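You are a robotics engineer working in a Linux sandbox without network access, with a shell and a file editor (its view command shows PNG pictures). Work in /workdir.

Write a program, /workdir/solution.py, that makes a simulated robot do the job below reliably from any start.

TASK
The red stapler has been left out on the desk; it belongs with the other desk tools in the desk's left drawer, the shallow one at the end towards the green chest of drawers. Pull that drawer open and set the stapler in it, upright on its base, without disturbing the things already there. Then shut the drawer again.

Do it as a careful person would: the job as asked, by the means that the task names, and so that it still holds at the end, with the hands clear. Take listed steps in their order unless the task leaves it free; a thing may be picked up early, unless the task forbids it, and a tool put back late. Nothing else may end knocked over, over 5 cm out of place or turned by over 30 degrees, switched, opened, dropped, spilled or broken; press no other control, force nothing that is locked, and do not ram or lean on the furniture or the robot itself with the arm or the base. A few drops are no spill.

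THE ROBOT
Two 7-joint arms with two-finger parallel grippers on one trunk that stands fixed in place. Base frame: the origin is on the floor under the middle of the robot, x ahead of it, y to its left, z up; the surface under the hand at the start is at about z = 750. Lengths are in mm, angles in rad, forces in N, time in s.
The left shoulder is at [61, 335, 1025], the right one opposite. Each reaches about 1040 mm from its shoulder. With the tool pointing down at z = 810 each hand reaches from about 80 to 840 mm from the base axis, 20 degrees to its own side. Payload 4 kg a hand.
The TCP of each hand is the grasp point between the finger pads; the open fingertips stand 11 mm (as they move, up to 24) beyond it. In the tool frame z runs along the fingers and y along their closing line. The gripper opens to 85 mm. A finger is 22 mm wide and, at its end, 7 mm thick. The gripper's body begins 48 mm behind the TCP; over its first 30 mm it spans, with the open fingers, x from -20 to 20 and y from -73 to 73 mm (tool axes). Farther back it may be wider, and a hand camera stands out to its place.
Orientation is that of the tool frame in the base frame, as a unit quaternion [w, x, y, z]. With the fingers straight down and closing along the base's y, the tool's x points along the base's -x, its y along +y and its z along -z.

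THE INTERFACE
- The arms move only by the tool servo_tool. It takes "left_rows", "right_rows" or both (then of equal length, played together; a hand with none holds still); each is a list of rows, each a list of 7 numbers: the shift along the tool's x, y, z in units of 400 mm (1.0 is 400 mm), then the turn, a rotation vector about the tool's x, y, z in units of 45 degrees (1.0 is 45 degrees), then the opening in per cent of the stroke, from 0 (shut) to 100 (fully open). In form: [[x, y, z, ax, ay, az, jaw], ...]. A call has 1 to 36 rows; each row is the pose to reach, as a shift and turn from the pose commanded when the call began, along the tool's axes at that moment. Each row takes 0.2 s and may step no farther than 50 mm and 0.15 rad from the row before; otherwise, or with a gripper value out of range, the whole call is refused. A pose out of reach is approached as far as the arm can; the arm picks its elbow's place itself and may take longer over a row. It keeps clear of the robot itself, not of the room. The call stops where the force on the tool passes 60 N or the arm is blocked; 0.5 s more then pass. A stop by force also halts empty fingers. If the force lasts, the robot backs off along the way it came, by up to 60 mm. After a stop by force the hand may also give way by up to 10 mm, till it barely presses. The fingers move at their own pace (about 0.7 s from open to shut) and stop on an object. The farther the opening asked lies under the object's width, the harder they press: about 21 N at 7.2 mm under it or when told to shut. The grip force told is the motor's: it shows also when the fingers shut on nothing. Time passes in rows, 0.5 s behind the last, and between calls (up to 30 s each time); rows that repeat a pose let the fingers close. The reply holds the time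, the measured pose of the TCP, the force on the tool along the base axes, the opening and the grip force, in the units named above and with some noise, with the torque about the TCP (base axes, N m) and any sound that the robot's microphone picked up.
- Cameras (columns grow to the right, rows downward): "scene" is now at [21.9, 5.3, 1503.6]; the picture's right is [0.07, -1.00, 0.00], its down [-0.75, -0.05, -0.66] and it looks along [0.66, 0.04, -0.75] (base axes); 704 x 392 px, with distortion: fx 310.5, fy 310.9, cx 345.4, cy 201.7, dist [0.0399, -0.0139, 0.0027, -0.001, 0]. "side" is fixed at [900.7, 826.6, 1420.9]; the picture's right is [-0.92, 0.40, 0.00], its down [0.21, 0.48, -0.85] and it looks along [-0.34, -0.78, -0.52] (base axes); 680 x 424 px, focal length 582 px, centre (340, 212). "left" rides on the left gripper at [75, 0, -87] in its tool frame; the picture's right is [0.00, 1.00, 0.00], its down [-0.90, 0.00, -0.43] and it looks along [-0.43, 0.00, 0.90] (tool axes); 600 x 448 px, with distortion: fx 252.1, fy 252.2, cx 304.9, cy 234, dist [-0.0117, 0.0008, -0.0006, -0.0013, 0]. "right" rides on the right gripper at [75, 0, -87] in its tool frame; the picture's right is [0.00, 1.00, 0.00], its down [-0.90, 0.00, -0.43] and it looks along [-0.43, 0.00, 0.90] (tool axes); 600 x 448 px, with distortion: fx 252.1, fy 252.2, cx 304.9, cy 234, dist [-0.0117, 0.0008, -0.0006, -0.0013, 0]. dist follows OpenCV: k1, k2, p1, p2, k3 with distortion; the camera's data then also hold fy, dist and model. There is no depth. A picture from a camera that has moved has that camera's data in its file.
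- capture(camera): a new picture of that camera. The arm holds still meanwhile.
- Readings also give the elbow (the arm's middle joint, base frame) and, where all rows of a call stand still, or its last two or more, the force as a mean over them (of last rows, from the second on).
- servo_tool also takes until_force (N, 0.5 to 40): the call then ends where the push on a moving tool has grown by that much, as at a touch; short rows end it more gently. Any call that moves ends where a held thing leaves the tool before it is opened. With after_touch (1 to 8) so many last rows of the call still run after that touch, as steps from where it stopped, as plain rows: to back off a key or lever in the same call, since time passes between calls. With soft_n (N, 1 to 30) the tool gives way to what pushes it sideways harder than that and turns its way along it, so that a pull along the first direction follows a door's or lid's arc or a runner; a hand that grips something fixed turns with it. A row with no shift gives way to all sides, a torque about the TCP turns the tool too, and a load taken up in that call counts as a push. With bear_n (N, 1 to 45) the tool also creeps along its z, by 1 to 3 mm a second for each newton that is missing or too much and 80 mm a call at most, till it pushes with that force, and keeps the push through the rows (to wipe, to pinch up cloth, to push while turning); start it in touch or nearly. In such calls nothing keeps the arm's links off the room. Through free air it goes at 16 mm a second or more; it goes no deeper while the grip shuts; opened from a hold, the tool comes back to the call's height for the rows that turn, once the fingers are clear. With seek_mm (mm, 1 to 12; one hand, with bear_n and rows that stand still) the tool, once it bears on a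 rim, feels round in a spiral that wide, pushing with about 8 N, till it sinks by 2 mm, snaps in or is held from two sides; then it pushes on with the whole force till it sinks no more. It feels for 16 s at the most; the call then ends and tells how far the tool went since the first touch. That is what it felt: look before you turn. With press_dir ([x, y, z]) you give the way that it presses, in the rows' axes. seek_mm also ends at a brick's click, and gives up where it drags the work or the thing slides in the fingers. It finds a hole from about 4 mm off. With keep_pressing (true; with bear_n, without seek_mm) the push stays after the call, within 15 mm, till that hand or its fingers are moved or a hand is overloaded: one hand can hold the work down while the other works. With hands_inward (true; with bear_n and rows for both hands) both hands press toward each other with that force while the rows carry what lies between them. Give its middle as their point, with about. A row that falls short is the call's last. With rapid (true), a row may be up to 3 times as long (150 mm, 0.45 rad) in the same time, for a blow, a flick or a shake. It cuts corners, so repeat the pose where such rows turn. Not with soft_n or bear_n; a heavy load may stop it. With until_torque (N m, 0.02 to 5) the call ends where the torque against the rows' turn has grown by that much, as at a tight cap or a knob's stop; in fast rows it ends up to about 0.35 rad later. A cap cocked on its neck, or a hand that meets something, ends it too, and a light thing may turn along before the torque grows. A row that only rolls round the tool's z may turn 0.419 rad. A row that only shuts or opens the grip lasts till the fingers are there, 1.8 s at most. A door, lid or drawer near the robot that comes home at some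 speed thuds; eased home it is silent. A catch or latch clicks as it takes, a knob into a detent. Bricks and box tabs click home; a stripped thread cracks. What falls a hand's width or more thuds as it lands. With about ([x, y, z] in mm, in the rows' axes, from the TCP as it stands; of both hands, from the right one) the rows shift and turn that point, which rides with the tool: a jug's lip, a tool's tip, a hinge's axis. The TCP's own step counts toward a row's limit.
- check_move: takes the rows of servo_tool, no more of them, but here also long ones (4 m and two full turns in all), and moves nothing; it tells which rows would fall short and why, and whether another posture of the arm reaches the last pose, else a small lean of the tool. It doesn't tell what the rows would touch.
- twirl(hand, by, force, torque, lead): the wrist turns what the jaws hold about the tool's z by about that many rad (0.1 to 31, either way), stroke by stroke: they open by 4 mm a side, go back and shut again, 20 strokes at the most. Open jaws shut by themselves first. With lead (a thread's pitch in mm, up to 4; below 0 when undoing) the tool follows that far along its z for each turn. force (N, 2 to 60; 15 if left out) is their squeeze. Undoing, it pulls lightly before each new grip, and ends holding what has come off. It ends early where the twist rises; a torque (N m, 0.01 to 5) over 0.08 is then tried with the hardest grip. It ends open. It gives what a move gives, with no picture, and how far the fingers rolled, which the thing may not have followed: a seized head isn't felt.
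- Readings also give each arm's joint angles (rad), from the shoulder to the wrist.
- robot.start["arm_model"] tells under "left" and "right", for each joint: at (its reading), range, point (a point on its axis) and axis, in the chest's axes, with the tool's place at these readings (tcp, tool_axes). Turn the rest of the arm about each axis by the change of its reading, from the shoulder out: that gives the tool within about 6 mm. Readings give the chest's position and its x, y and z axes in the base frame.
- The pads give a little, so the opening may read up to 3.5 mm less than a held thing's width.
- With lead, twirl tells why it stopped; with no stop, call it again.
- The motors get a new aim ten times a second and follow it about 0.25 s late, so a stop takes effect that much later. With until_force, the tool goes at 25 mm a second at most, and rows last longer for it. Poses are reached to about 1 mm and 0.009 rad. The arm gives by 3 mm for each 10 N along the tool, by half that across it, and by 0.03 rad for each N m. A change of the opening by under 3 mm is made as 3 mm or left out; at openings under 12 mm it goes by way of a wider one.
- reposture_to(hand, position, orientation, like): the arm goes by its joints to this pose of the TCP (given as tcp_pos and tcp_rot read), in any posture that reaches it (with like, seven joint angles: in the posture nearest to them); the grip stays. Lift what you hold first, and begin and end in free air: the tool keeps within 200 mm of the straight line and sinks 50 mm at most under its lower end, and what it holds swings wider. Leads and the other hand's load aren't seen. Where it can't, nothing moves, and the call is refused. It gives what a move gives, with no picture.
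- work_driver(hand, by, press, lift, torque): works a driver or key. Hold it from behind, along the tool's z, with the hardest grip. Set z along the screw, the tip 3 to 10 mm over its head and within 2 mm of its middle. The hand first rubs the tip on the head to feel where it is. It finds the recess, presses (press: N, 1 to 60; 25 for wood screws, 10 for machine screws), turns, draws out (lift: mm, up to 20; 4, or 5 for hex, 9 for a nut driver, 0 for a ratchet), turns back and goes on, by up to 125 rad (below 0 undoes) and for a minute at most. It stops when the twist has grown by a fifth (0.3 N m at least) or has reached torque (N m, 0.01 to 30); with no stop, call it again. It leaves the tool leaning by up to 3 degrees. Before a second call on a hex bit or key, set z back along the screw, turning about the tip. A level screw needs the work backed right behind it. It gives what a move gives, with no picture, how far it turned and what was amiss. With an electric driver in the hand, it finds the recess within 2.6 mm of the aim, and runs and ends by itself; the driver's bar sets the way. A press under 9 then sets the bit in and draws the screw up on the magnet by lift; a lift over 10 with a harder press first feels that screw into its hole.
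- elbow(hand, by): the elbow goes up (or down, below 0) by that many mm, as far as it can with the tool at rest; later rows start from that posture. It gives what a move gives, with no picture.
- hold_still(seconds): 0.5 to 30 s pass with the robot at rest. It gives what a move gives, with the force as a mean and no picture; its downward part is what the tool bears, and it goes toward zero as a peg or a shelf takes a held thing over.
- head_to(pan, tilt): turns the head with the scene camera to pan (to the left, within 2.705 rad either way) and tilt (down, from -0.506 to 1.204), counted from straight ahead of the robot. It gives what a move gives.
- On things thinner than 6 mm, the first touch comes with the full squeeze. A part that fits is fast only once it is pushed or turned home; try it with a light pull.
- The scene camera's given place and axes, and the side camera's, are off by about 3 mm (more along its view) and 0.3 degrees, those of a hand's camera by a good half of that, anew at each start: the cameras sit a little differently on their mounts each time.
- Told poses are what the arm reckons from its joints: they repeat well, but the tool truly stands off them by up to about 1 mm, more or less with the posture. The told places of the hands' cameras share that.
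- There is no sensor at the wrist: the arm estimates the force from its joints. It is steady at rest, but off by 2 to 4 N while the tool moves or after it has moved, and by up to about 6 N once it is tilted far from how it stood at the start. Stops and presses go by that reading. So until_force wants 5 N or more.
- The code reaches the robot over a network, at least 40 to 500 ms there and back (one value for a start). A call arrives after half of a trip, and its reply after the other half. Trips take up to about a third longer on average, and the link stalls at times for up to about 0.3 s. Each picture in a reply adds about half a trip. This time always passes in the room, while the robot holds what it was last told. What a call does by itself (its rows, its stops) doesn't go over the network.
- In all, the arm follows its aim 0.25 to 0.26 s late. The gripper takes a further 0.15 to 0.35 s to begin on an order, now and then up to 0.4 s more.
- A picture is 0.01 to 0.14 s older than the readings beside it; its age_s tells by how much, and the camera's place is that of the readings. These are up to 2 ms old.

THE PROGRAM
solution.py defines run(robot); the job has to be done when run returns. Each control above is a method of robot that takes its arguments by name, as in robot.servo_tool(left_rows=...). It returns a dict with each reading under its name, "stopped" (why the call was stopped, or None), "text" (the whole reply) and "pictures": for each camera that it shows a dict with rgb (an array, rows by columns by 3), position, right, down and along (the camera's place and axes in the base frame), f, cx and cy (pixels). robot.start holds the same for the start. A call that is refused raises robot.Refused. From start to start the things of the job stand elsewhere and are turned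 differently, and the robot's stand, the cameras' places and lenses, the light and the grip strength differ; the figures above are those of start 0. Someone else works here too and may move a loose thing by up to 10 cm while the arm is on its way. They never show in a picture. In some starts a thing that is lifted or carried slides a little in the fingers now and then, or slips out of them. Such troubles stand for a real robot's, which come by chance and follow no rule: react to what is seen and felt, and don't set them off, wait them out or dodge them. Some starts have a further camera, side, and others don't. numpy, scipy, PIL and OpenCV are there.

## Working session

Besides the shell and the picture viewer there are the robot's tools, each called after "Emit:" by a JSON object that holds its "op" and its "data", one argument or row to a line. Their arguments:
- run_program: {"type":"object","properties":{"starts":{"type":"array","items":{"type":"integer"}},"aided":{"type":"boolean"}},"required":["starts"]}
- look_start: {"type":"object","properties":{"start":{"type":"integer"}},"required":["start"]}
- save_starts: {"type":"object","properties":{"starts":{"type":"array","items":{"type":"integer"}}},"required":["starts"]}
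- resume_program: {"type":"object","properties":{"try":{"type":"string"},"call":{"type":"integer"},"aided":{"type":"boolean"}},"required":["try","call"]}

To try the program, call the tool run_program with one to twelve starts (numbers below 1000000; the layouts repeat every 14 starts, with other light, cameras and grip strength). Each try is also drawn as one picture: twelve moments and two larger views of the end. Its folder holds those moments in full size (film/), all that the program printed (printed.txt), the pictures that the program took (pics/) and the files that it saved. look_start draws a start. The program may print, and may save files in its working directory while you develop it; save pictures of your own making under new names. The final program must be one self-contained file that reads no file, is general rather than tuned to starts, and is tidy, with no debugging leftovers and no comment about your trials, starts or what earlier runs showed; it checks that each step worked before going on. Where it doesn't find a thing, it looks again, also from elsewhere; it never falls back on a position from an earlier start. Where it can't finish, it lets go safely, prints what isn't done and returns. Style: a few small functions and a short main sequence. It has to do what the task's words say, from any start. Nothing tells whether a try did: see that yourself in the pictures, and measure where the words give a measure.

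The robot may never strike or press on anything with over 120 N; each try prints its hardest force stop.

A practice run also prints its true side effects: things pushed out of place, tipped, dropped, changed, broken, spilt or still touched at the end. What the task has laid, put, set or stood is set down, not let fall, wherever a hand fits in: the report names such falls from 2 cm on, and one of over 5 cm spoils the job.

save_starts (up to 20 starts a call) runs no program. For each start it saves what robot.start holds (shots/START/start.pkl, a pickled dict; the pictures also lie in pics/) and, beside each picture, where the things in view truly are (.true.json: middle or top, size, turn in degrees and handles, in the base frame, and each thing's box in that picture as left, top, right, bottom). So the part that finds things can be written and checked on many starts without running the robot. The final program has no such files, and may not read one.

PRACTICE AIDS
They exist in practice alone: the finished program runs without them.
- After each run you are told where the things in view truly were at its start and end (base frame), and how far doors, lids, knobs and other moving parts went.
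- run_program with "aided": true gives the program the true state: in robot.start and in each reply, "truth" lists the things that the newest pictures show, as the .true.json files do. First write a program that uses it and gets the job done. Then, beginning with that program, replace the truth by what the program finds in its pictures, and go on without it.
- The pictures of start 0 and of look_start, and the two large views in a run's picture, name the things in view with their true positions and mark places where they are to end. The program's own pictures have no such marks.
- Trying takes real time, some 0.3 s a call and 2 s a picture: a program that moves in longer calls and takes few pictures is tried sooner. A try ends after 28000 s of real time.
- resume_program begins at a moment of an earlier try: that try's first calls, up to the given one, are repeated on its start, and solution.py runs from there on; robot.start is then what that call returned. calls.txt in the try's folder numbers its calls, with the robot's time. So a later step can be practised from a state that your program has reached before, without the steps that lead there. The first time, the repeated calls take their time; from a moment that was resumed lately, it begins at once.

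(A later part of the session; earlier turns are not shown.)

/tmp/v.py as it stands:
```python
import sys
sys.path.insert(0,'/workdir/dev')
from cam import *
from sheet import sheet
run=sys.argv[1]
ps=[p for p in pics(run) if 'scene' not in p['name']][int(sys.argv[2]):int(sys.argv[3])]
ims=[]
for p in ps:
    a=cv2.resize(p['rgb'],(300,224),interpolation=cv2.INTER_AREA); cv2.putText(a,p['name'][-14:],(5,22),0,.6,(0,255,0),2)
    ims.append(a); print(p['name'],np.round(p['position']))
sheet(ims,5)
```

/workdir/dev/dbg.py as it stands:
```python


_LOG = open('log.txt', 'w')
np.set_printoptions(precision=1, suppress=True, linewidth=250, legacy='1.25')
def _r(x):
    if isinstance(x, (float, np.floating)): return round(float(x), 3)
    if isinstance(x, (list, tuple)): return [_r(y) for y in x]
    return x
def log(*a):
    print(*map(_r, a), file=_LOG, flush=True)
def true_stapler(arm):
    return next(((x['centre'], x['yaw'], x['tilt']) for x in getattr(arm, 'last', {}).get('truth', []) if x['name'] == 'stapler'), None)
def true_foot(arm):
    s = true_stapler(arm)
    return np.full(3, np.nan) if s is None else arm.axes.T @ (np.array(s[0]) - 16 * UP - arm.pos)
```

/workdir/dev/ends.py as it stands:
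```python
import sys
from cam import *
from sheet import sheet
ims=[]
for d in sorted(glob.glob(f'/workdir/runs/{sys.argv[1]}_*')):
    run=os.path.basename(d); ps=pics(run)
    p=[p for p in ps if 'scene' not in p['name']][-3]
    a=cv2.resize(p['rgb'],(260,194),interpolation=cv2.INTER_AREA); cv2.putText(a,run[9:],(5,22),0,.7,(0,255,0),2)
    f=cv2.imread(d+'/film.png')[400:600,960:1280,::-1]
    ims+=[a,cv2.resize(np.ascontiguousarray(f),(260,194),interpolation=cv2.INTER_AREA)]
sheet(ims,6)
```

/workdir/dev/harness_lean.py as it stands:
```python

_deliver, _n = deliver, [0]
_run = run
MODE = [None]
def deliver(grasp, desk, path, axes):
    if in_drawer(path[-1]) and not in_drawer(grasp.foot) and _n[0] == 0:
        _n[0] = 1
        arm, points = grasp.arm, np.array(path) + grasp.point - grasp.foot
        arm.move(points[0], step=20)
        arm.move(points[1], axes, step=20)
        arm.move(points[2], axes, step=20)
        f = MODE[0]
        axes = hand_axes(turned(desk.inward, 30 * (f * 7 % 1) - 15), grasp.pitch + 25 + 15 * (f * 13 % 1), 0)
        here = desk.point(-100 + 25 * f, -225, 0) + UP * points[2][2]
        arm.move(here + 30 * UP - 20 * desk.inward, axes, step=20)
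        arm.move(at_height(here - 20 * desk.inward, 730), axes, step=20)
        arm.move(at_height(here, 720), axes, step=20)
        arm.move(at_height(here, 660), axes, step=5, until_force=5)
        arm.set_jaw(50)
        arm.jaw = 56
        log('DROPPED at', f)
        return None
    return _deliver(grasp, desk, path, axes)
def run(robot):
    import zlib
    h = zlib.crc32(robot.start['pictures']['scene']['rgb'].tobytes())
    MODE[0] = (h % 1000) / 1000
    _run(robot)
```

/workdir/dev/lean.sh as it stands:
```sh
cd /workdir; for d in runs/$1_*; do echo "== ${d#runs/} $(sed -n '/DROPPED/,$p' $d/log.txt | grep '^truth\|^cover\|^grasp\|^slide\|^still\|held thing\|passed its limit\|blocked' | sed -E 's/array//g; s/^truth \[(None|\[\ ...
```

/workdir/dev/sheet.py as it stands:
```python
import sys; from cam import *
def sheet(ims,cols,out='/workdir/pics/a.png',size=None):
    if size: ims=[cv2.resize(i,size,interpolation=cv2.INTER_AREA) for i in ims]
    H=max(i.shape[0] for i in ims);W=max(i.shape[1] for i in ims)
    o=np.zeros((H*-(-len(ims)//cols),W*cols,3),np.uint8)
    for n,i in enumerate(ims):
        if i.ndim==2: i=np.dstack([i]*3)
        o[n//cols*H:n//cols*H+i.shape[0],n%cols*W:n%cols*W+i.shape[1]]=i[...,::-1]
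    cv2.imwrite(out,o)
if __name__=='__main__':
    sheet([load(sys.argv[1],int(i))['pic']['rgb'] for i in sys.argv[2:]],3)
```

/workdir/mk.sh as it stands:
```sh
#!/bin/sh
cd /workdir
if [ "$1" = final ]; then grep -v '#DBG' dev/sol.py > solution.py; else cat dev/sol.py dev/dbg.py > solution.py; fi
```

```bash
cd /workdir && cat dev/sol.py dev/dbg.py dev/harness_lean.py > solution.py
```

```text
(no output)
```

Emit:
{"op": "run_program", "data": {
  "starts": [201,206,208,54],
  "aided": true
}}

```text
start 201: the program ran to its end; ended at 186 s after 100 calls; force stops 0; side effects: none; picture: runs/035_start201/film.png
truly, at the start (base frame, mm): desk left drawer middle [964.0, -246.0, 633.0], slid to 0.0 (shut 0.0, open 380.0); stapler middle [693.0, -328.0, 766.0], turned -165.0 degrees; stapler arm middle [692.0, -328.0, 791.0], turned to -0.0 degrees (shut 0.0, open 9.0); pen middle [708.0, -664.0, 755.0], turned -65.0 degrees
truly, at the end (base frame, mm): desk left drawer middle [964.0, -246.0, 633.0], slid to 0.0 (shut 0.0, open 380.0); stapler middle [764.0, -391.0, 623.0], turned 135.0 degrees
truly, parts that move: desk left drawer slides from 0 (shut) to 380 (open) mm: 0 at the start, 0 to 342.9 on the way, 0 at the end; stapler arm turns from 0 (shut) to 9 (open) degrees: -0 at the start, -0 to 2.3 on the way, -0 at the end; notebook cover turns from 0 (shut) to 175 (open) degrees: -0 at the start, -0 to -0 on the way, -0 at the end; hole punch lever turns from 0 (shut) to 16 (open) degrees: -0 at the start, -0 to -0 on the way, -0 at the end
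The stapler stands in the drawer, and the drawer is shut.

start 206: the program ran to its end; ended at 198 s after 100 calls; force stops 0; side effects: none; picture: runs/035_start206/film.png
truly, at the start (base frame, mm): desk left drawer middle [928.0, -140.0, 633.0], slid to 0.0 (shut 0.0, open 380.0); stapler middle [798.0, -44.0, 766.0], turned -145.0 degrees; stapler arm middle [797.0, -45.0, 791.0], turned to -0.0 degrees (shut 0.0, open 9.0)
truly, at the end (base frame, mm): desk left drawer middle [928.0, -140.0, 633.0], slid to 0.0 (shut 0.0, open 380.0); stapler middle [732.0, -284.0, 623.0], turned 136.0 degrees; pen middle [627.0, -603.0, 755.0], turned -65.0 degrees; coaster middle [523.0, -707.0, 753.0], turned -135.0 degrees; pencil middle [599.0, -660.0, 754.0], turned -53.0 degrees
truly, parts that move: desk left drawer slides from 0 (shut) to 380 (open) mm: 0 at the start, 0 to 340.1 on the way, 0 at the end; stapler arm turns from 0 (shut) to 9 (open) degrees: -0 at the start, -0 to -0 on the way, -0 at the end; notebook cover turns from 0 (shut) to 175 (open) degrees: -0 at the start, -0 to -0 on the way, -0 at the end; hole punch lever turns from 0 (shut) to 16 (open) degrees: -0 at the start, -0 to -0 on the way, -0 at the end
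The stapler stands in the drawer, and the drawer is shut.

start 208: the program ran to its end; ended at 176 s after 99 calls; force stops 0; side effects: none; picture: runs/035_start208/film.png
truly, at the start (base frame, mm): desk left drawer middle [955.0, 157.0, 633.0], slid to 0.0 (shut 0.0, open 380.0); stapler middle [830.0, -215.0, 766.0], turned -11.0 degrees; stapler arm middle [831.0, -215.0, 791.0], turned to -0.0 degrees (shut 0.0, open 9.0)
truly, at the end (base frame, mm): desk left drawer middle [955.0, 157.0, 633.0], slid to 0.0 (shut 0.0, open 380.0); stapler middle [925.0, -70.0, 623.0], turned 0.0 degrees
truly, parts that move: desk left drawer slides from 0 (shut) to 380 (open) mm: 0 at the start, 0 to 337.8 on the way, 0 at the end; stapler arm turns from 0 (shut) to 9 (open) degrees: -0 at the start, -0 to 1.6 on the way, -0 at the end; notebook cover turns from 0 (shut) to 175 (open) degrees: -0 at the start, -0 to -0 on the way, -0 at the end; hole punch lever turns from 0 (shut) to 16 (open) degrees: -0 at the start, -0 to -0 on the way, -0 at the end; desk right drawer slides from 0 (shut) to 380 (open) mm: 0 at the start, 0 to 0 on the way, 0 at the end
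The stapler stands in the drawer, and the drawer is shut.

start 54: the program ran to its end; ended at 261 s after 133 calls; force stops 0; side effects: none; picture: runs/035_start54/film.png
truly, at the start (base frame, mm): desk left drawer middle [955.0, 157.0, 633.0], slid to 0.0 (shut 0.0, open 380.0); stapler middle [830.0, -215.0, 766.0], turned -11.0 degrees
truly, at the end (base frame, mm): desk left drawer middle [955.0, 157.0, 633.0], slid to 0.0 (shut 0.0, open 380.0); stapler middle [914.0, -81.0, 623.0], turned 0.0 degrees; stapler arm middle [916.0, -81.0, 648.0], turned to -0.0 degrees (shut 0.0, open 9.0)
truly, parts that move: desk left drawer slides from 0 (shut) to 380 (open) mm: 0 at the start, 0 to 329.8 on the way, 0 at the end; stapler arm turns from 0 (shut) to 9 (open) degrees: -0 at the start, -0 to 6 on the way, -0 at the end; notebook cover turns from 0 (shut) to 175 (open) degrees: -0 at the start, -0 to -0 on the way, -0 at the end; hole punch lever turns from 0 (shut) to 16 (open) degrees: -0 at the start, -0 to -0 on the way, -0 at the end; desk right drawer slides from 0 (shut) to 380 (open) mm: 0 at the start, 0 to 0 on the way, 0 at the end
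The stapler stands in the drawer, and the drawer is shut.
```

```bash
cd /workdir && sh dev/lean.sh 035; ./mk.sh final && cp solution.py dev/final_v3.py && grep -n 'log(\|DBG\|true_\|open(' solution.py; awk 'length>120' solution.py | wc -l; diff dev/final_v2.py solution.py
```

```text
== 035_start201 T [[598, -196, 665], 151, 38]] tilt -33|z=697|grasp right [0, 0]|still -8 -1 -1 118 36|still -8 -1 1 101 37|slide [-0 -0. -0] 0 [-16. 3 5]|slide [0 0. 0] 0 [-5 5 9. ]|
== 035_start206 T [[562, -83, 662], 149, 35]] tilt 30|z=696|grasp right [0, 0]|still -8 -0 -1 117 35|still -8 -0 1 97 37|slide [-0 0. 0] 0 [-12 4 7]|slide [-0 0. 0] 0 [-3 4 10. ]|
== 035_start208 T [[673, -64, 676], 6, 53]] tilt 42|z=692.|grasp right [0, 0]|still -1 0 1 139 37|still -1 0 1 109 39|slide [-0 -0. -0] 0 [-9 -1. -8]|slide [-1 0. 0] 1 [ 0 -0 -2]|
== 035_start54 T [[672, -71, 676], -4, 53]] tilt 39|z=703|grasp right [0, 0]|still -4 0 -0 122 33|still -4 0 -0 103 33|slide [-0 -0. 0] 0 [-12. 0 4]|slide [-1 0. 2] 3 [-2 0 8]|
187:    r, g, b = cv2.split(np.log(cv2.GaussianBlur(pic["rgb"].astype(np.float32), (0, 0), 0.7) + 12))
0
586,587c586,589
<     if in_line(grasp) and not arm.move(grasp.point, step=8, until_force=8) and in_line(grasp):
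<         arm.set_jaw(0)
---
>     for back in (35, 0):
>         if arm.move(grasp.point - back * grasp.axes[:, 2], step=8, until_force=8) or not in_line(grasp):
>             return False
>     arm.set_jaw(0)
```

Emit:
{"op": "run_program", "data": {
  "starts": [272,273,274,275,276,277,278,279,280,281,282,283]
}}

```text
start 272: the program ran to its end; ended at 206 s after 119 calls; force stops 0; side effects: none; picture: runs/036_start272/film.png
truly, at the start (base frame, mm): desk left drawer middle [928.0, -210.0, 633.0], slid to 0.0 (shut 0.0, open 380.0); stapler middle [724.0, -423.0, 766.0], turned 38.0 degrees; stapler arm middle [725.0, -422.0, 791.0], turned to -0.0 degrees (shut 0.0, open 9.0); pen middle [643.0, -658.0, 755.0], turned -65.0 degrees; pencil middle [615.0, -714.0, 754.0], turned -53.0 degrees; index card middle [806.0, -580.0, 750.0], its own corners [[820.0, -507.0, 750.0], [735.0, -602.0, 750.0], [792.0, -652.0, 750.0], [877.0, -558.0, 750.0]], 100% lying open
truly, at the end (base frame, mm): desk left drawer middle [928.0, -210.0, 633.0], slid to 0.0 (shut 0.0, open 380.0); stapler middle [736.0, -350.0, 623.0], turned -44.0 degrees; pen middle [643.0, -658.0, 755.0], turned -65.0 degrees; pencil middle [615.0, -714.0, 754.0], turned -53.0 degrees; coaster middle [523.0, -778.0, 753.0], turned -135.0 degrees
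truly, parts that move: desk left drawer slides from 0 (shut) to 380 (open) mm: 0 at the start, 0 to 336.2 on the way, 0 at the end; stapler arm turns from 0 (shut) to 9 (open) degrees: -0 at the start, -0 to 0.6 on the way, -0 at the end; notebook cover turns from 0 (shut) to 175 (open) degrees: -0 at the start, -0 to -0 on the way, -0 at the end; hole punch lever turns from 0 (shut) to 16 (open) degrees: -0 at the start, -0 to -0 on the way, -0 at the end
The stapler stands in the drawer, and the drawer is shut.

start 273: the program ran to its end; ended at 159 s after 70 calls; force stops 0; side effects: none; picture: runs/036_start273/film.png
truly, at the start (base frame, mm): desk left drawer middle [964.0, -246.0, 633.0], slid to 0.0 (shut 0.0, open 380.0); stapler middle [748.0, -175.0, 766.0], turned 45.0 degrees; stapler arm middle [749.0, -174.0, 791.0], turned to -0.0 degrees (shut 0.0, open 9.0)
truly, at the end (base frame, mm): desk left drawer middle [964.0, -246.0, 633.0], slid to 0.0 (shut 0.0, open 380.0); stapler middle [775.0, -382.0, 623.0], turned -44.0 degrees; stapler arm middle [776.0, -383.0, 648.0], turned to -0.0 degrees (shut 0.0, open 9.0)
truly, parts that move: desk left drawer slides from 0 (shut) to 380 (open) mm: 0 at the start, 0 to 334 on the way, 0 at the end; stapler arm turns from 0 (shut) to 9 (open) degrees: -0 at the start, -0 to 0.5 on the way, -0 at the end; notebook cover turns from 0 (shut) to 175 (open) degrees: -0 at the start, -0 to -0 on the way, -0 at the end; hole punch lever turns from 0 (shut) to 16 (open) degrees: -0 at the start, -0 to -0 on the way, -0 at the end
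The stapler stands in the drawer, and the drawer is shut.

start 274: the program ran to its end; ended at 179 s after 95 calls; force stops 0; side effects: none; picture: runs/036_start274/film.png
truly, at the start (base frame, mm): desk left drawer middle [964.0, -246.0, 633.0], slid to 0.0 (shut 0.0, open 380.0); stapler middle [837.0, -358.0, 766.0], turned -112.0 degrees
truly, at the end (base frame, mm): desk left drawer middle [964.0, -246.0, 633.0], slid to -0.0 (shut 0.0, open 380.0); stapler middle [772.0, -385.0, 623.0], turned 134.0 degrees; pen middle [674.0, -660.0, 755.0], turned -65.0 degrees; stapler arm middle [771.0, -384.0, 648.0], turned to -0.0 degrees (shut 0.0, open 9.0)
truly, parts that move: desk left drawer slides from 0 (shut) to 380 (open) mm: 0 at the start, 0 to 335.4 on the way, -0 at the end; stapler arm turns from 0 (shut) to 9 (open) degrees: -0 at the start, -0 to -0 on the way, -0 at the end; notebook cover turns from 0 (shut) to 175 (open) degrees: -0 at the start, -0 to -0 on the way, -0 at the end; hole punch lever turns from 0 (shut) to 16 (open) degrees: -0 at the start, -0 to -0 on the way, -0 at the end
The stapler stands in the drawer, and the drawer is shut.

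start 275: the program ran to its end; ended at 158 s after 83 calls; force stops 0; side effects: none; picture: runs/036_start275/film.png
truly, at the start (base frame, mm): desk left drawer middle [964.0, -246.0, 633.0], slid to 0.0 (shut 0.0, open 380.0); stapler middle [638.0, -423.0, 766.0], turned -138.0 degrees; stapler arm middle [637.0, -424.0, 791.0], turned to -0.0 degrees (shut 0.0, open 9.0)
truly, at the end (base frame, mm): desk left drawer middle [964.0, -246.0, 633.0], slid to 0.0 (shut 0.0, open 380.0); stapler middle [787.0, -370.0, 623.0], turned 135.0 degrees; stapler arm middle [787.0, -369.0, 648.0], turned to -0.0 degrees (shut 0.0, open 9.0)
truly, parts that move: desk left drawer slides from 0 (shut) to 380 (open) mm: 0 at the start, 0 to 335.8 on the way, 0 at the end; stapler arm turns from 0 (shut) to 9 (open) degrees: -0 at the start, -0 to -0 on the way, -0 at the end; notebook cover turns from 0 (shut) to 175 (open) degrees: -0 at the start, -0 to -0 on the way, -0 at the end; hole punch lever turns from 0 (shut) to 16 (open) degrees: -0 at the start, -0 to -0 on the way, -0 at the end
The stapler stands in the drawer, and the drawer is shut.

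start 276: the program ran to its end; ended at 155 s after 70 calls; force stops 0; side effects: none; picture: runs/036_start276/film.png
truly, at the start (base frame, mm): desk left drawer middle [928.0, -140.0, 633.0], slid to 0.0 (shut 0.0, open 380.0); stapler middle [798.0, -44.0, 766.0], turned -145.0 degrees; stapler arm middle [797.0, -45.0, 791.0], turned to -0.0 degrees (shut 0.0, open 9.0)
truly, at the end (base frame, mm): desk left drawer middle [928.0, -140.0, 633.0], slid to 0.0 (shut 0.0, open 380.0); stapler middle [732.0, -280.0, 623.0], turned 135.0 degrees; pen middle [627.0, -603.0, 755.0], turned -65.0 degrees; coaster middle [523.0, -707.0, 753.0], turned -135.0 degrees; pencil middle [599.0, -660.0, 754.0], turned -53.0 degrees; stapler arm middle [731.0, -279.0, 648.0], turned to -0.0 degrees (shut 0.0, open 9.0)
truly, parts that move: desk left drawer slides from 0 (shut) to 380 (open) mm: 0 at the start, 0 to 331.1 on the way, 0 at the end; stapler arm turns from 0 (shut) to 9 (open) degrees: -0 at the start, -0 to -0 on the way, -0 at the end; notebook cover turns from 0 (shut) to 175 (open) degrees: -0 at the start, -0 to -0 on the way, -0 at the end; hole punch lever turns from 0 (shut) to 16 (open) degrees: -0 at the start, -0 to -0 on the way, -0 at the end
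The stapler stands in the drawer, and the drawer is shut.

start 277: the program ran to its end; ended at 180 s after 70 calls; force stops 0; side effects: none; picture: runs/036_start277/film.png
truly, at the start (base frame, mm): desk left drawer middle [964.0, -246.0, 633.0], slid to 0.0 (shut 0.0, open 380.0); stapler middle [767.0, -240.0, 766.0], turned 109.0 degrees; stapler arm middle [766.0, -239.0, 791.0], turned to -0.0 degrees (shut 0.0, open 9.0); pen middle [717.0, -655.0, 755.0], turned -65.0 degrees
truly, at the end (base frame, mm): desk left drawer middle [964.0, -246.0, 633.0], slid to 0.0 (shut 0.0, open 380.0); stapler middle [770.0, -388.0, 623.0], turned 135.0 degrees
truly, parts that move: desk left drawer slides from 0 (shut) to 380 (open) mm: 0 at the start, 0 to 337.2 on the way, 0 at the end; stapler arm turns from 0 (shut) to 9 (open) degrees: -0 at the start, -0 to 0.2 on the way, -0 at the end; notebook cover turns from 0 (shut) to 175 (open) degrees: -0 at the start, -0 to -0 on the way, -0 at the end; hole punch lever turns from 0 (shut) to 16 (open) degrees: -0 at the start, -0 to -0 on the way, -0 at the end
The stapler stands in the drawer, and the drawer is shut.

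start 278: the program ran to its end; ended at 137 s after 69 calls; force stops 0; side effects: none; picture: runs/036_start278/film.png
truly, at the start (base frame, mm): desk left drawer middle [955.0, 157.0, 633.0], slid to 0.0 (shut 0.0, open 380.0); stapler middle [830.0, -215.0, 766.0], turned -11.0 degrees; stapler arm middle [831.0, -215.0, 791.0], turned to -0.0 degrees (shut 0.0, open 9.0)
truly, at the end (base frame, mm): desk left drawer middle [955.0, 157.0, 633.0], slid to 0.0 (shut 0.0, open 380.0); stapler middle [917.0, -74.0, 623.0], turned 1.0 degrees; stapler arm middle [919.0, -74.0, 648.0], turned to -0.0 degrees (shut 0.0, open 9.0)
truly, parts that move: desk left drawer slides from 0 (shut) to 380 (open) mm: 0 at the start, 0 to 332.6 on the way, 0 at the end; stapler arm turns from 0 (shut) to 9 (open) degrees: -0 at the start, -0 to 0.1 on the way, -0 at the end; notebook cover turns from 0 (shut) to 175 (open) degrees: -0 at the start, -0 to -0 on the way, -0 at the end; hole punch lever turns from 0 (shut) to 16 (open) degrees: -0 at the start, -0 to -0 on the way, -0 at the end; desk right drawer slides from 0 (shut) to 380 (open) mm: 0 at the start, 0 to 0 on the way, 0 at the end
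The stapler stands in the drawer, and the drawer is shut.

start 279: the program ran to its end; ended at 154 s after 79 calls; force stops 0; side effects: none; picture: runs/036_start279/film.png
truly, at the start (base frame, mm): desk left drawer middle [964.0, -175.0, 633.0], slid to 0.0 (shut 0.0, open 380.0); stapler middle [723.0, -259.0, 766.0], turned -64.0 degrees; stapler arm middle [724.0, -261.0, 791.0], turned to -0.0 degrees (shut 0.0, open 9.0); pen middle [674.0, -627.0, 755.0], turned -65.0 degrees; index card middle [842.0, -544.0, 750.0], its own corners [[856.0, -472.0, 750.0], [771.0, -566.0, 750.0], [827.0, -617.0, 750.0], [912.0, -523.0, 750.0]], 100% lying open
truly, at the end (base frame, mm): desk left drawer middle [964.0, -175.0, 633.0], slid to 0.0 (shut 0.0, open 380.0); stapler middle [767.0, -313.0, 623.0], turned -44.0 degrees; pen middle [674.0, -627.0, 755.0], turned -65.0 degrees; coaster middle [559.0, -742.0, 753.0], turned -135.0 degrees; pencil middle [646.0, -684.0, 754.0], turned -53.0 degrees; stapler arm middle [768.0, -314.0, 648.0], turned to -0.0 degrees (shut 0.0, open 9.0)
truly, parts that move: desk left drawer slides from 0 (shut) to 380 (open) mm: 0 at the start, 0 to 337.9 on the way, 0 at the end; stapler arm turns from 0 (shut) to 9 (open) degrees: -0 at the start, -0 to -0 on the way, -0 at the end; notebook cover turns from 0 (shut) to 175 (open) degrees: -0 at the start, -0 to -0 on the way, -0 at the end; hole punch lever turns from 0 (shut) to 16 (open) degrees: -0 at the start, -0 to -0 on the way, -0 at the end
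The stapler stands in the drawer, and the drawer is shut.

start 280: the program ran to its end; ended at 151 s after 70 calls; force stops 0; side effects: none; picture: runs/036_start280/film.png
truly, at the start (base frame, mm): desk left drawer middle [893.0, -175.0, 633.0], slid to 0.0 (shut 0.0, open 380.0); stapler middle [788.0, -326.0, 766.0], turned -144.0 degrees; stapler arm middle [787.0, -327.0, 791.0], turned to -0.0 degrees (shut 0.0, open 9.0)
truly, at the end (base frame, mm): desk left drawer middle [893.0, -175.0, 633.0], slid to 0.0 (shut 0.0, open 380.0); stapler middle [701.0, -320.0, 623.0], turned 135.0 degrees; pen middle [598.0, -633.0, 755.0], turned -65.0 degrees; pencil middle [569.0, -689.0, 754.0], turned -53.0 degrees; coaster middle [488.0, -742.0, 753.0], turned -135.0 degrees; stapler arm middle [700.0, -319.0, 648.0], turned to -0.0 degrees (shut 0.0, open 9.0)
truly, parts that move: desk left drawer slides from 0 (shut) to 380 (open) mm: 0 at the start, 0 to 333.5 on the way, 0 at the end; stapler arm turns from 0 (shut) to 9 (open) degrees: -0 at the start, -0 to -0 on the way, -0 at the end; notebook cover turns from 0 (shut) to 175 (open) degrees: -0 at the start, -0 to -0 on the way, -0 at the end; hole punch lever turns from 0 (shut) to 16 (open) degrees: -0 at the start, -0 to -0 on the way, -0 at the end
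The stapler stands in the drawer, and the drawer is shut.

start 281: the program ran to its end; ended at 186 s after 70 calls; force stops 0; side effects: none; picture: runs/036_start281/film.png
truly, at the start (base frame, mm): desk left drawer middle [964.0, -246.0, 633.0], slid to 0.0 (shut 0.0, open 380.0); stapler middle [784.0, -199.0, 766.0], turned -148.0 degrees; stapler arm middle [783.0, -199.0, 791.0], turned to -0.0 degrees (shut 0.0, open 9.0)
truly, at the end (base frame, mm): desk left drawer middle [964.0, -246.0, 633.0], slid to 0.0 (shut 0.0, open 380.0); stapler middle [773.0, -388.0, 623.0], turned 135.0 degrees
truly, parts that move: desk left drawer slides from 0 (shut) to 380 (open) mm: 0 at the start, 0 to 339.6 on the way, 0 at the end; stapler arm turns from 0 (shut) to 9 (open) degrees: -0 at the start, -0 to -0 on the way, -0 at the end; notebook cover turns from 0 (shut) to 175 (open) degrees: -0 at the start, -0 to -0 on the way, -0 at the end; hole punch lever turns from 0 (shut) to 16 (open) degrees: -0 at the start, -0 to -0 on the way, -0 at the end
The stapler stands in the drawer, and the drawer is shut.

start 282: the program ran to its end; ended at 199 s after 89 calls; force stops 0; side effects: none; picture: runs/036_start282/film.png
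truly, at the start (base frame, mm): desk left drawer middle [928.0, -210.0, 633.0], slid to 0.0 (shut 0.0, open 380.0); stapler middle [806.0, -147.0, 766.0], turned -48.0 degrees; stapler arm middle [807.0, -148.0, 791.0], turned to -0.0 degrees (shut 0.0, open 9.0)
truly, at the end (base frame, mm): desk left drawer middle [928.0, -210.0, 633.0], slid to -0.0 (shut 0.0, open 380.0); stapler middle [736.0, -346.0, 623.0], turned -44.0 degrees; pen middle [640.0, -626.0, 755.0], turned -65.0 degrees; pencil middle [612.0, -682.0, 754.0], turned -53.0 degrees; coaster middle [523.0, -778.0, 753.0], turned -135.0 degrees; stapler arm middle [737.0, -347.0, 648.0], turned to -0.0 degrees (shut 0.0, open 9.0)
truly, parts that move: desk left drawer slides from 0 (shut) to 380 (open) mm: 0 at the start, 0 to 335.3 on the way, -0 at the end; stapler arm turns from 0 (shut) to 9 (open) degrees: -0 at the start, -0 to 1.5 on the way, -0 at the end; notebook cover turns from 0 (shut) to 175 (open) degrees: -0 at the start, -0 to -0 on the way, -0 at the end; hole punch lever turns from 0 (shut) to 16 (open) degrees: -0 at the start, -0 to -0 on the way, -0 at the end
The stapler stands in the drawer, and the drawer is shut.

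start 283: the program ran to its end; ended at 166 s after 70 calls; force stops 0; side effects: none; picture: runs/036_start283/film.png
truly, at the start (base frame, mm): desk left drawer middle [964.0, -246.0, 633.0], slid to 0.0 (shut 0.0, open 380.0); stapler middle [693.0, -416.0, 766.0], turned 127.0 degrees; stapler arm middle [692.0, -415.0, 791.0], turned to -0.0 degrees (shut 0.0, open 9.0); pen middle [669.0, -703.0, 755.0], turned -65.0 degrees
truly, at the end (base frame, mm): desk left drawer middle [964.0, -246.0, 633.0], slid to -0.0 (shut 0.0, open 380.0); stapler middle [800.0, -404.0, 623.0], turned 135.0 degrees
truly, parts that move: desk left drawer slides from 0 (shut) to 380 (open) mm: 0 at the start, 0 to 366.8 on the way, -0 at the end; stapler arm turns from 0 (shut) to 9 (open) degrees: -0 at the start, -0 to 1.3 on the way, -0 at the end; notebook cover turns from 0 (shut) to 175 (open) degrees: -0 at the start, -0 to -0 on the way, -0 at the end; hole punch lever turns from 0 (shut) to 16 (open) degrees: -0 at the start, -0 to -0 on the way, -0 at the end
The stapler stands in the drawer, and the drawer is shut.
```

Emit:
{"op": "run_program", "data": {
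  "starts": [284,285,286,287,288,289,290,291,292,293,294,295]
}}

```text
start 284: the program ran to its end; ended at 190 s after 88 calls; force stops 0; side effects: none; picture: runs/037_start284/film.png
truly, at the start (base frame, mm): desk left drawer middle [964.0, -175.0, 633.0], slid to 0.0 (shut 0.0, open 380.0); stapler middle [922.0, -8.0, 766.0], turned -176.0 degrees
truly, at the end (base frame, mm): desk left drawer middle [964.0, -175.0, 633.0], slid to -0.0 (shut 0.0, open 380.0); stapler middle [774.0, -315.0, 623.0], turned 136.0 degrees; pen middle [673.0, -628.0, 755.0], turned -65.0 degrees; coaster middle [559.0, -742.0, 753.0], turned -135.0 degrees; pencil middle [645.0, -684.0, 754.0], turned -53.0 degrees
truly, parts that move: desk left drawer slides from 0 (shut) to 380 (open) mm: 0 at the start, 0 to 337.8 on the way, -0 at the end; stapler arm turns from 0 (shut) to 9 (open) degrees: -0 at the start, -0 to 2.3 on the way, -0 at the end; notebook cover turns from 0 (shut) to 175 (open) degrees: -0 at the start, -0 to -0 on the way, -0 at the end; hole punch lever turns from 0 (shut) to 16 (open) degrees: -0 at the start, -0 to -0 on the way, -0 at the end
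The stapler stands in the drawer, and the drawer is shut.

start 285: the program ran to its end; ended at 155 s after 70 calls; force stops 0; side effects: none; picture: runs/037_start285/film.png
truly, at the start (base frame, mm): desk left drawer middle [964.0, -246.0, 633.0], slid to 0.0 (shut 0.0, open 380.0); stapler middle [693.0, -328.0, 766.0], turned -165.0 degrees; stapler arm middle [692.0, -328.0, 791.0], turned to -0.0 degrees (shut 0.0, open 9.0)
truly, at the end (base frame, mm): desk left drawer middle [964.0, -246.0, 633.0], slid to 0.0 (shut 0.0, open 380.0); stapler middle [772.0, -384.0, 623.0], turned 134.0 degrees; stapler arm middle [771.0, -383.0, 648.0], turned to -0.0 degrees (shut 0.0, open 9.0)
truly, parts that move: desk left drawer slides from 0 (shut) to 380 (open) mm: 0 at the start, 0 to 336.1 on the way, 0 at the end; stapler arm turns from 0 (shut) to 9 (open) degrees: -0 at the start, -0 to -0 on the way, -0 at the end; notebook cover turns from 0 (shut) to 175 (open) degrees: -0 at the start, -0 to -0 on the way, -0 at the end; hole punch lever turns from 0 (shut) to 16 (open) degrees: -0 at the start, -0 to -0 on the way, -0 at the end
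The stapler stands in the drawer, and the drawer is shut.

start 286: the program ran to its end; ended at 156 s after 69 calls; force stops 0; side effects: none; picture: runs/037_start286/film.png
truly, at the start (base frame, mm): desk left drawer middle [928.0, -210.0, 633.0], slid to 0.0 (shut 0.0, open 380.0); stapler middle [724.0, -423.0, 766.0], turned 38.0 degrees; stapler arm middle [725.0, -422.0, 791.0], turned to -0.0 degrees (shut 0.0, open 9.0); pen middle [643.0, -658.0, 755.0], turned -65.0 degrees
truly, at the end (base frame, mm): desk left drawer middle [928.0, -210.0, 633.0], slid to 0.0 (shut 0.0, open 380.0); stapler middle [733.0, -350.0, 623.0], turned -44.0 degrees; pen middle [643.0, -658.0, 755.0], turned -65.0 degrees; pencil middle [615.0, -714.0, 754.0], turned -53.0 degrees; coaster middle [523.0, -778.0, 753.0], turned -135.0 degrees; stapler arm middle [734.0, -350.0, 648.0], turned to -0.0 degrees (shut 0.0, open 9.0)
truly, parts that move: desk left drawer slides from 0 (shut) to 380 (open) mm: 0 at the start, 0 to 332.9 on the way, 0 at the end; stapler arm turns from 0 (shut) to 9 (open) degrees: -0 at the start, -0 to -0 on the way, -0 at the end; notebook cover turns from 0 (shut) to 175 (open) degrees: -0 at the start, -0 to -0 on the way, -0 at the end; hole punch lever turns from 0 (shut) to 16 (open) degrees: -0 at the start, -0 to -0 on the way, -0 at the end
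The stapler stands in the drawer, and the drawer is shut.

start 287: the program ran to its end; ended at 161 s after 70 calls; force stops 0; side effects: none; picture: runs/037_start287/film.png
truly, at the start (base frame, mm): desk left drawer middle [964.0, -246.0, 633.0], slid to 0.0 (shut 0.0, open 380.0); stapler middle [748.0, -175.0, 766.0], turned 45.0 degrees; stapler arm middle [749.0, -174.0, 791.0], turned to -0.0 degrees (shut 0.0, open 9.0); pen middle [716.0, -656.0, 755.0], turned -65.0 degrees; pencil middle [687.0, -713.0, 754.0], turned -53.0 degrees
truly, at the end (base frame, mm): desk left drawer middle [964.0, -246.0, 633.0], slid to -0.0 (shut 0.0, open 380.0); stapler middle [768.0, -385.0, 623.0], turned -44.0 degrees; stapler arm middle [769.0, -386.0, 648.0], turned to -0.0 degrees (shut 0.0, open 9.0)
truly, parts that move: desk left drawer slides from 0 (shut) to 380 (open) mm: 0 at the start, 0 to 326.8 on the way, -0 at the end; stapler arm turns from 0 (shut) to 9 (open) degrees: -0 at the start, -0 to 0.2 on the way, -0 at the end; notebook cover turns from 0 (shut) to 175 (open) degrees: -0 at the start, -0 to -0 on the way, -0 at the end; hole punch lever turns from 0 (shut) to 16 (open) degrees: -0 at the start, -0 to -0 on the way, -0 at the end
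The stapler stands in the drawer, and the drawer is shut.

start 288: the program ran to its end; ended at 157 s after 70 calls; force stops 0; side effects: none; picture: runs/037_start288/film.png
truly, at the start (base frame, mm): desk left drawer middle [964.0, -246.0, 633.0], slid to 0.0 (shut 0.0, open 380.0); stapler middle [837.0, -358.0, 766.0], turned -112.0 degrees; stapler arm middle [837.0, -359.0, 791.0], turned to -0.0 degrees (shut 0.0, open 9.0); pen middle [674.0, -660.0, 755.0], turned -65.0 degrees
truly, at the end (base frame, mm): desk left drawer middle [964.0, -246.0, 633.0], slid to 0.0 (shut 0.0, open 380.0); stapler middle [773.0, -383.0, 623.0], turned 135.0 degrees; pen middle [674.0, -660.0, 755.0], turned -65.0 degrees; stapler arm middle [772.0, -382.0, 648.0], turned to -0.0 degrees (shut 0.0, open 9.0)
truly, parts that move: desk left drawer slides from 0 (shut) to 380 (open) mm: 0 at the start, 0 to 337.7 on the way, 0 at the end; stapler arm turns from 0 (shut) to 9 (open) degrees: -0 at the start, -0 to 2.3 on the way, -0 at the end; notebook cover turns from 0 (shut) to 175 (open) degrees: -0 at the start, -0 to -0 on the way, -0 at the end; hole punch lever turns from 0 (shut) to 16 (open) degrees: -0 at the start, -0 to -0 on the way, -0 at the end
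The stapler stands in the drawer, and the drawer is shut.

start 289: the program ran to its end; ended at 153 s after 70 calls; force stops 0; side effects: none; picture: runs/037_start289/film.png
truly, at the start (base frame, mm): desk left drawer middle [964.0, -246.0, 633.0], slid to 0.0 (shut 0.0, open 380.0); stapler middle [638.0, -423.0, 766.0], turned -138.0 degrees; stapler arm middle [637.0, -424.0, 791.0], turned to -0.0 degrees (shut 0.0, open 9.0)
truly, at the end (base frame, mm): desk left drawer middle [964.0, -246.0, 633.0], slid to 0.0 (shut 0.0, open 380.0); stapler middle [773.0, -388.0, 623.0], turned 135.0 degrees
truly, parts that move: desk left drawer slides from 0 (shut) to 380 (open) mm: 0 at the start, 0 to 337.1 on the way, 0 at the end; stapler arm turns from 0 (shut) to 9 (open) degrees: -0 at the start, -0 to -0 on the way, -0 at the end; notebook cover turns from 0 (shut) to 175 (open) degrees: -0 at the start, -0 to -0 on the way, -0 at the end; hole punch lever turns from 0 (shut) to 16 (open) degrees: -0 at the start, -0 to -0 on the way, -0 at the end
The stapler stands in the drawer, and the drawer is shut.

start 290: the program ran to its end; ended at 175 s after 88 calls; force stops 0; side effects: none; picture: runs/037_start290/film.png
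truly, at the start (base frame, mm): desk left drawer middle [928.0, -140.0, 633.0], slid to 0.0 (shut 0.0, open 380.0); stapler middle [798.0, -44.0, 766.0], turned -145.0 degrees; stapler arm middle [797.0, -45.0, 791.0], turned to -0.0 degrees (shut 0.0, open 9.0)
truly, at the end (base frame, mm): desk left drawer middle [928.0, -140.0, 633.0], slid to 0.0 (shut 0.0, open 380.0); stapler middle [754.0, -263.0, 623.0], turned 134.0 degrees; pen middle [627.0, -603.0, 755.0], turned -65.0 degrees; coaster middle [523.0, -707.0, 753.0], turned -135.0 degrees; pencil middle [599.0, -660.0, 754.0], turned -53.0 degrees; stapler arm middle [753.0, -262.0, 648.0], turned to -0.0 degrees (shut 0.0, open 9.0)
truly, parts that move: desk left drawer slides from 0 (shut) to 380 (open) mm: 0 at the start, 0 to 336.3 on the way, 0 at the end; stapler arm turns from 0 (shut) to 9 (open) degrees: -0 at the start, -0 to 1.4 on the way, -0 at the end; notebook cover turns from 0 (shut) to 175 (open) degrees: -0 at the start, -0 to -0 on the way, -0 at the end; hole punch lever turns from 0 (shut) to 16 (open) degrees: -0 at the start, -0 to -0 on the way, -0 at the end
The stapler stands in the drawer, and the drawer is shut.

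start 291: the program ran to its end; ended at 202 s after 107 calls; force stops 0; side effects: none; picture: runs/037_start291/film.png
truly, at the start (base frame, mm): desk left drawer middle [964.0, -246.0, 633.0], slid to 0.0 (shut 0.0, open 380.0); stapler middle [767.0, -240.0, 766.0], turned 109.0 degrees; stapler arm middle [766.0, -239.0, 791.0], turned to -0.0 degrees (shut 0.0, open 9.0)
truly, at the end (base frame, mm): desk left drawer middle [964.0, -246.0, 633.0], slid to 0.0 (shut 0.0, open 380.0); stapler middle [780.0, -381.0, 623.0], turned 135.0 degrees; stapler arm middle [779.0, -380.0, 648.0], turned to -0.0 degrees (shut 0.0, open 9.0)
truly, parts that move: desk left drawer slides from 0 (shut) to 380 (open) mm: 0 at the start, 0 to 339 on the way, 0 at the end; stapler arm turns from 0 (shut) to 9 (open) degrees: -0 at the start, -0 to 1.1 on the way, -0 at the end; notebook cover turns from 0 (shut) to 175 (open) degrees: -0 at the start, -0 to -0 on the way, -0 at the end; hole punch lever turns from 0 (shut) to 16 (open) degrees: -0 at the start, -0 to -0 on the way, -0 at the end
The stapler stands in the drawer, and the drawer is shut.

start 292: the program ran to its end; ended at 148 s after 70 calls; force stops 0; side effects: none; picture: runs/037_start292/film.png
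truly, at the start (base frame, mm): desk left drawer middle [955.0, 157.0, 633.0], slid to 0.0 (shut 0.0, open 380.0); stapler middle [830.0, -215.0, 766.0], turned -11.0 degrees; stapler arm middle [831.0, -215.0, 791.0], turned to -0.0 degrees (shut 0.0, open 9.0)
truly, at the end (base frame, mm): desk left drawer middle [955.0, 157.0, 633.0], slid to 0.0 (shut 0.0, open 380.0); stapler middle [917.0, -77.0, 623.0], turned 0.0 degrees
truly, parts that move: desk left drawer slides from 0 (shut) to 380 (open) mm: 0 at the start, 0 to 337.1 on the way, 0 at the end; stapler arm turns from 0 (shut) to 9 (open) degrees: -0 at the start, -0 to -0 on the way, -0 at the end; notebook cover turns from 0 (shut) to 175 (open) degrees: -0 at the start, -0 to -0 on the way, -0 at the end; hole punch lever turns from 0 (shut) to 16 (open) degrees: -0 at the start, -0 to -0 on the way, -0 at the end; desk right drawer slides from 0 (shut) to 380 (open) mm: 0 at the start, 0 to 0 on the way, 0 at the end
The stapler stands in the drawer, and the drawer is shut.

start 293: the program ran to its end; ended at 166 s after 69 calls; force stops 0; side effects: none; picture: runs/037_start293/film.png
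truly, at the start (base frame, mm): desk left drawer middle [964.0, -175.0, 633.0], slid to 0.0 (shut 0.0, open 380.0); stapler middle [723.0, -260.0, 766.0], turned -64.0 degrees; stapler arm middle [724.0, -261.0, 791.0], turned to -0.0 degrees (shut 0.0, open 9.0)
truly, at the end (base frame, mm): desk left drawer middle [964.0, -175.0, 633.0], slid to 0.0 (shut 0.0, open 380.0); stapler middle [777.0, -310.0, 623.0], turned -45.0 degrees; pen middle [674.0, -627.0, 755.0], turned -65.0 degrees; coaster middle [559.0, -742.0, 753.0], turned -135.0 degrees; pencil middle [646.0, -684.0, 754.0], turned -53.0 degrees; stapler arm middle [778.0, -311.0, 648.0], turned to -0.0 degrees (shut 0.0, open 9.0)
truly, parts that move: desk left drawer slides from 0 (shut) to 380 (open) mm: 0 at the start, 0 to 336.2 on the way, 0 at the end; stapler arm turns from 0 (shut) to 9 (open) degrees: -0 at the start, -0 to -0 on the way, -0 at the end; notebook cover turns from 0 (shut) to 175 (open) degrees: -0 at the start, -0 to -0 on the way, -0 at the end; hole punch lever turns from 0 (shut) to 16 (open) degrees: -0 at the start, -0 to -0 on the way, -0 at the end
The stapler stands in the drawer, and the drawer is shut.

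start 294: the program ran to its end; ended at 179 s after 88 calls; force stops 0; side effects: none; picture: runs/037_start294/film.png
truly, at the start (base frame, mm): desk left drawer middle [893.0, -175.0, 633.0], slid to 0.0 (shut 0.0, open 380.0); stapler middle [788.0, -326.0, 766.0], turned -144.0 degrees; stapler arm middle [787.0, -327.0, 791.0], turned to -0.0 degrees (shut 0.0, open 9.0); pen middle [598.0, -633.0, 755.0], turned -65.0 degrees; index card middle [771.0, -544.0, 750.0], its own corners [[785.0, -472.0, 750.0], [700.0, -566.0, 750.0], [756.0, -617.0, 750.0], [841.0, -523.0, 750.0]], 100% lying open; pencil middle [569.0, -689.0, 754.0], turned -53.0 degrees
truly, at the end (base frame, mm): desk left drawer middle [893.0, -175.0, 633.0], slid to 0.0 (shut 0.0, open 380.0); stapler middle [701.0, -319.0, 623.0], turned 135.0 degrees; pen middle [598.0, -633.0, 755.0], turned -65.0 degrees; pencil middle [569.0, -689.0, 754.0], turned -53.0 degrees; coaster middle [488.0, -742.0, 753.0], turned -135.0 degrees
truly, parts that move: desk left drawer slides from 0 (shut) to 380 (open) mm: 0 at the start, 0 to 338.2 on the way, 0 at the end; stapler arm turns from 0 (shut) to 9 (open) degrees: -0 at the start, -0 to 0.5 on the way, -0 at the end; notebook cover turns from 0 (shut) to 175 (open) degrees: -0 at the start, -0 to -0 on the way, -0 at the end; hole punch lever turns from 0 (shut) to 16 (open) degrees: -0 at the start, -0 to -0 on the way, -0 at the end
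The stapler stands in the drawer, and the drawer is shut.

start 295: the program ran to its end; ended at 177 s after 70 calls; force stops 0; side effects: none; picture: runs/037_start295/film.png
truly, at the start (base frame, mm): desk left drawer middle [964.0, -246.0, 633.0], slid to 0.0 (shut 0.0, open 380.0); stapler middle [784.0, -199.0, 766.0], turned -148.0 degrees; stapler arm middle [783.0, -199.0, 791.0], turned to -0.0 degrees (shut 0.0, open 9.0)
truly, at the end (base frame, mm): desk left drawer middle [964.0, -246.0, 633.0], slid to 0.0 (shut 0.0, open 380.0); stapler middle [768.0, -389.0, 623.0], turned 135.0 degrees
truly, parts that move: desk left drawer slides from 0 (shut) to 380 (open) mm: 0 at the start, 0 to 338.7 on the way, 0 at the end; stapler arm turns from 0 (shut) to 9 (open) degrees: -0 at the start, -0 to -0 on the way, -0 at the end; notebook cover turns from 0 (shut) to 175 (open) degrees: -0 at the start, -0 to -0 on the way, -0 at the end; hole punch lever turns from 0 (shut) to 16 (open) degrees: -0 at the start, -0 to -0 on the way, -0 at the end
The stapler stands in the drawer, and the drawer is shut.
```

```bash
cd /workdir/dev && python3 ends.py 036 && cp ../pics/a.png ../pics/e36.png && python3 ends.py 037 && cp ../pics/a.png ../pics/e37.png && python3 /tmp/v.py 036_start283 0 20; cat ../runs/036_start283/calls.txt | tr '\n' ';'
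```

```text
012_left [636. 104. 810.]
014_left [660. -18. 721.]
017_left [738.  60. 720.]
030_left [ 703.   18. 1056.]
036_right [ 699. -370. 1114.]
039_right [ 688. -458. 1113.]
043_right [ 735. -477.  905.]
045_right [ 736. -476.  870.]
048_right [ 736. -476.  870.]
050_right [ 736. -476.  889.]
052_right [ 754. -358.  890.]
055_right [ 594. -198.  888.]
057_right [ 593. -199.  772.]
066_right [ 569. -112.  969.]
068_right [ 507. -176.  970.]
085_left [661. -18. 721.]
087_left [737.  61. 721.]
1 7.0 s reposture_to;2 16.0 s reposture_to;3 17.7 s head_to;4 18.0 s capture;5 20.2 s head_to;6 20.6 s capture;7 30.0 s reposture_to;8 31.1 s servo_tool;9 31.4 s capture;10 33.5 s servo_tool;11 33.8 s capture;12 35.7 s servo_tool;13 36.0 s capture;14 37.7 s servo_tool;15 39.6 s servo_tool;16 42.0 s servo_tool;17 45.4 s servo_tool;18 57.4 s servo_tool;19 59.8 s servo_tool;20 60.9 s servo_tool;21 62.7 s servo_tool;22 64.8 s servo_tool;23 65.1 s capture;24 76.0 s reposture_to;25 77.6 s head_to;26 78.0 s capture;27 81.0 s servo_tool;28 81.3 s capture;29 83.1 s servo_tool;30 83.4 s capture;31 86.2 s servo_tool;32 88.6 s servo_tool;33 89.0 s capture;34 91.4 s servo_tool;35 91.8 s capture;36 94.0 s servo_tool;37 94.5 s capture;38 95.9 s servo_tool;39 96.3 s capture;40 98.5 s servo_tool;41 98.9 s capture;42 102.3 s servo_tool;43 102.7 s capture;44 105.7 s servo_tool;45 106.1 s capture;46 108.1 s servo_tool;47 109.7 s servo_tool;48 111.4 s servo_tool;49 113.4 s servo_tool;50 115.0 s servo_tool;51 116.6 s servo_tool;52 117.0 s capture;53 118.9 s servo_tool;54 119.2 s capture;55 126.1 s reposture_to;56 130.1 s servo_tool;57 132.0 s servo_tool;58 133.8 s servo_tool;59 135.7 s servo_tool;60 147.5 s servo_tool;61 150.3 s servo_tool;62 153.8 s servo_tool;63 155.6 s servo_tool;64 158.0 s servo_tool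;65 159.0 s servo_tool;66 160.5 s servo_tool;67 160.8 s capture;68 162.7 s servo_tool;69 163.0 s capture;70 165.3 s servo_tool;
```

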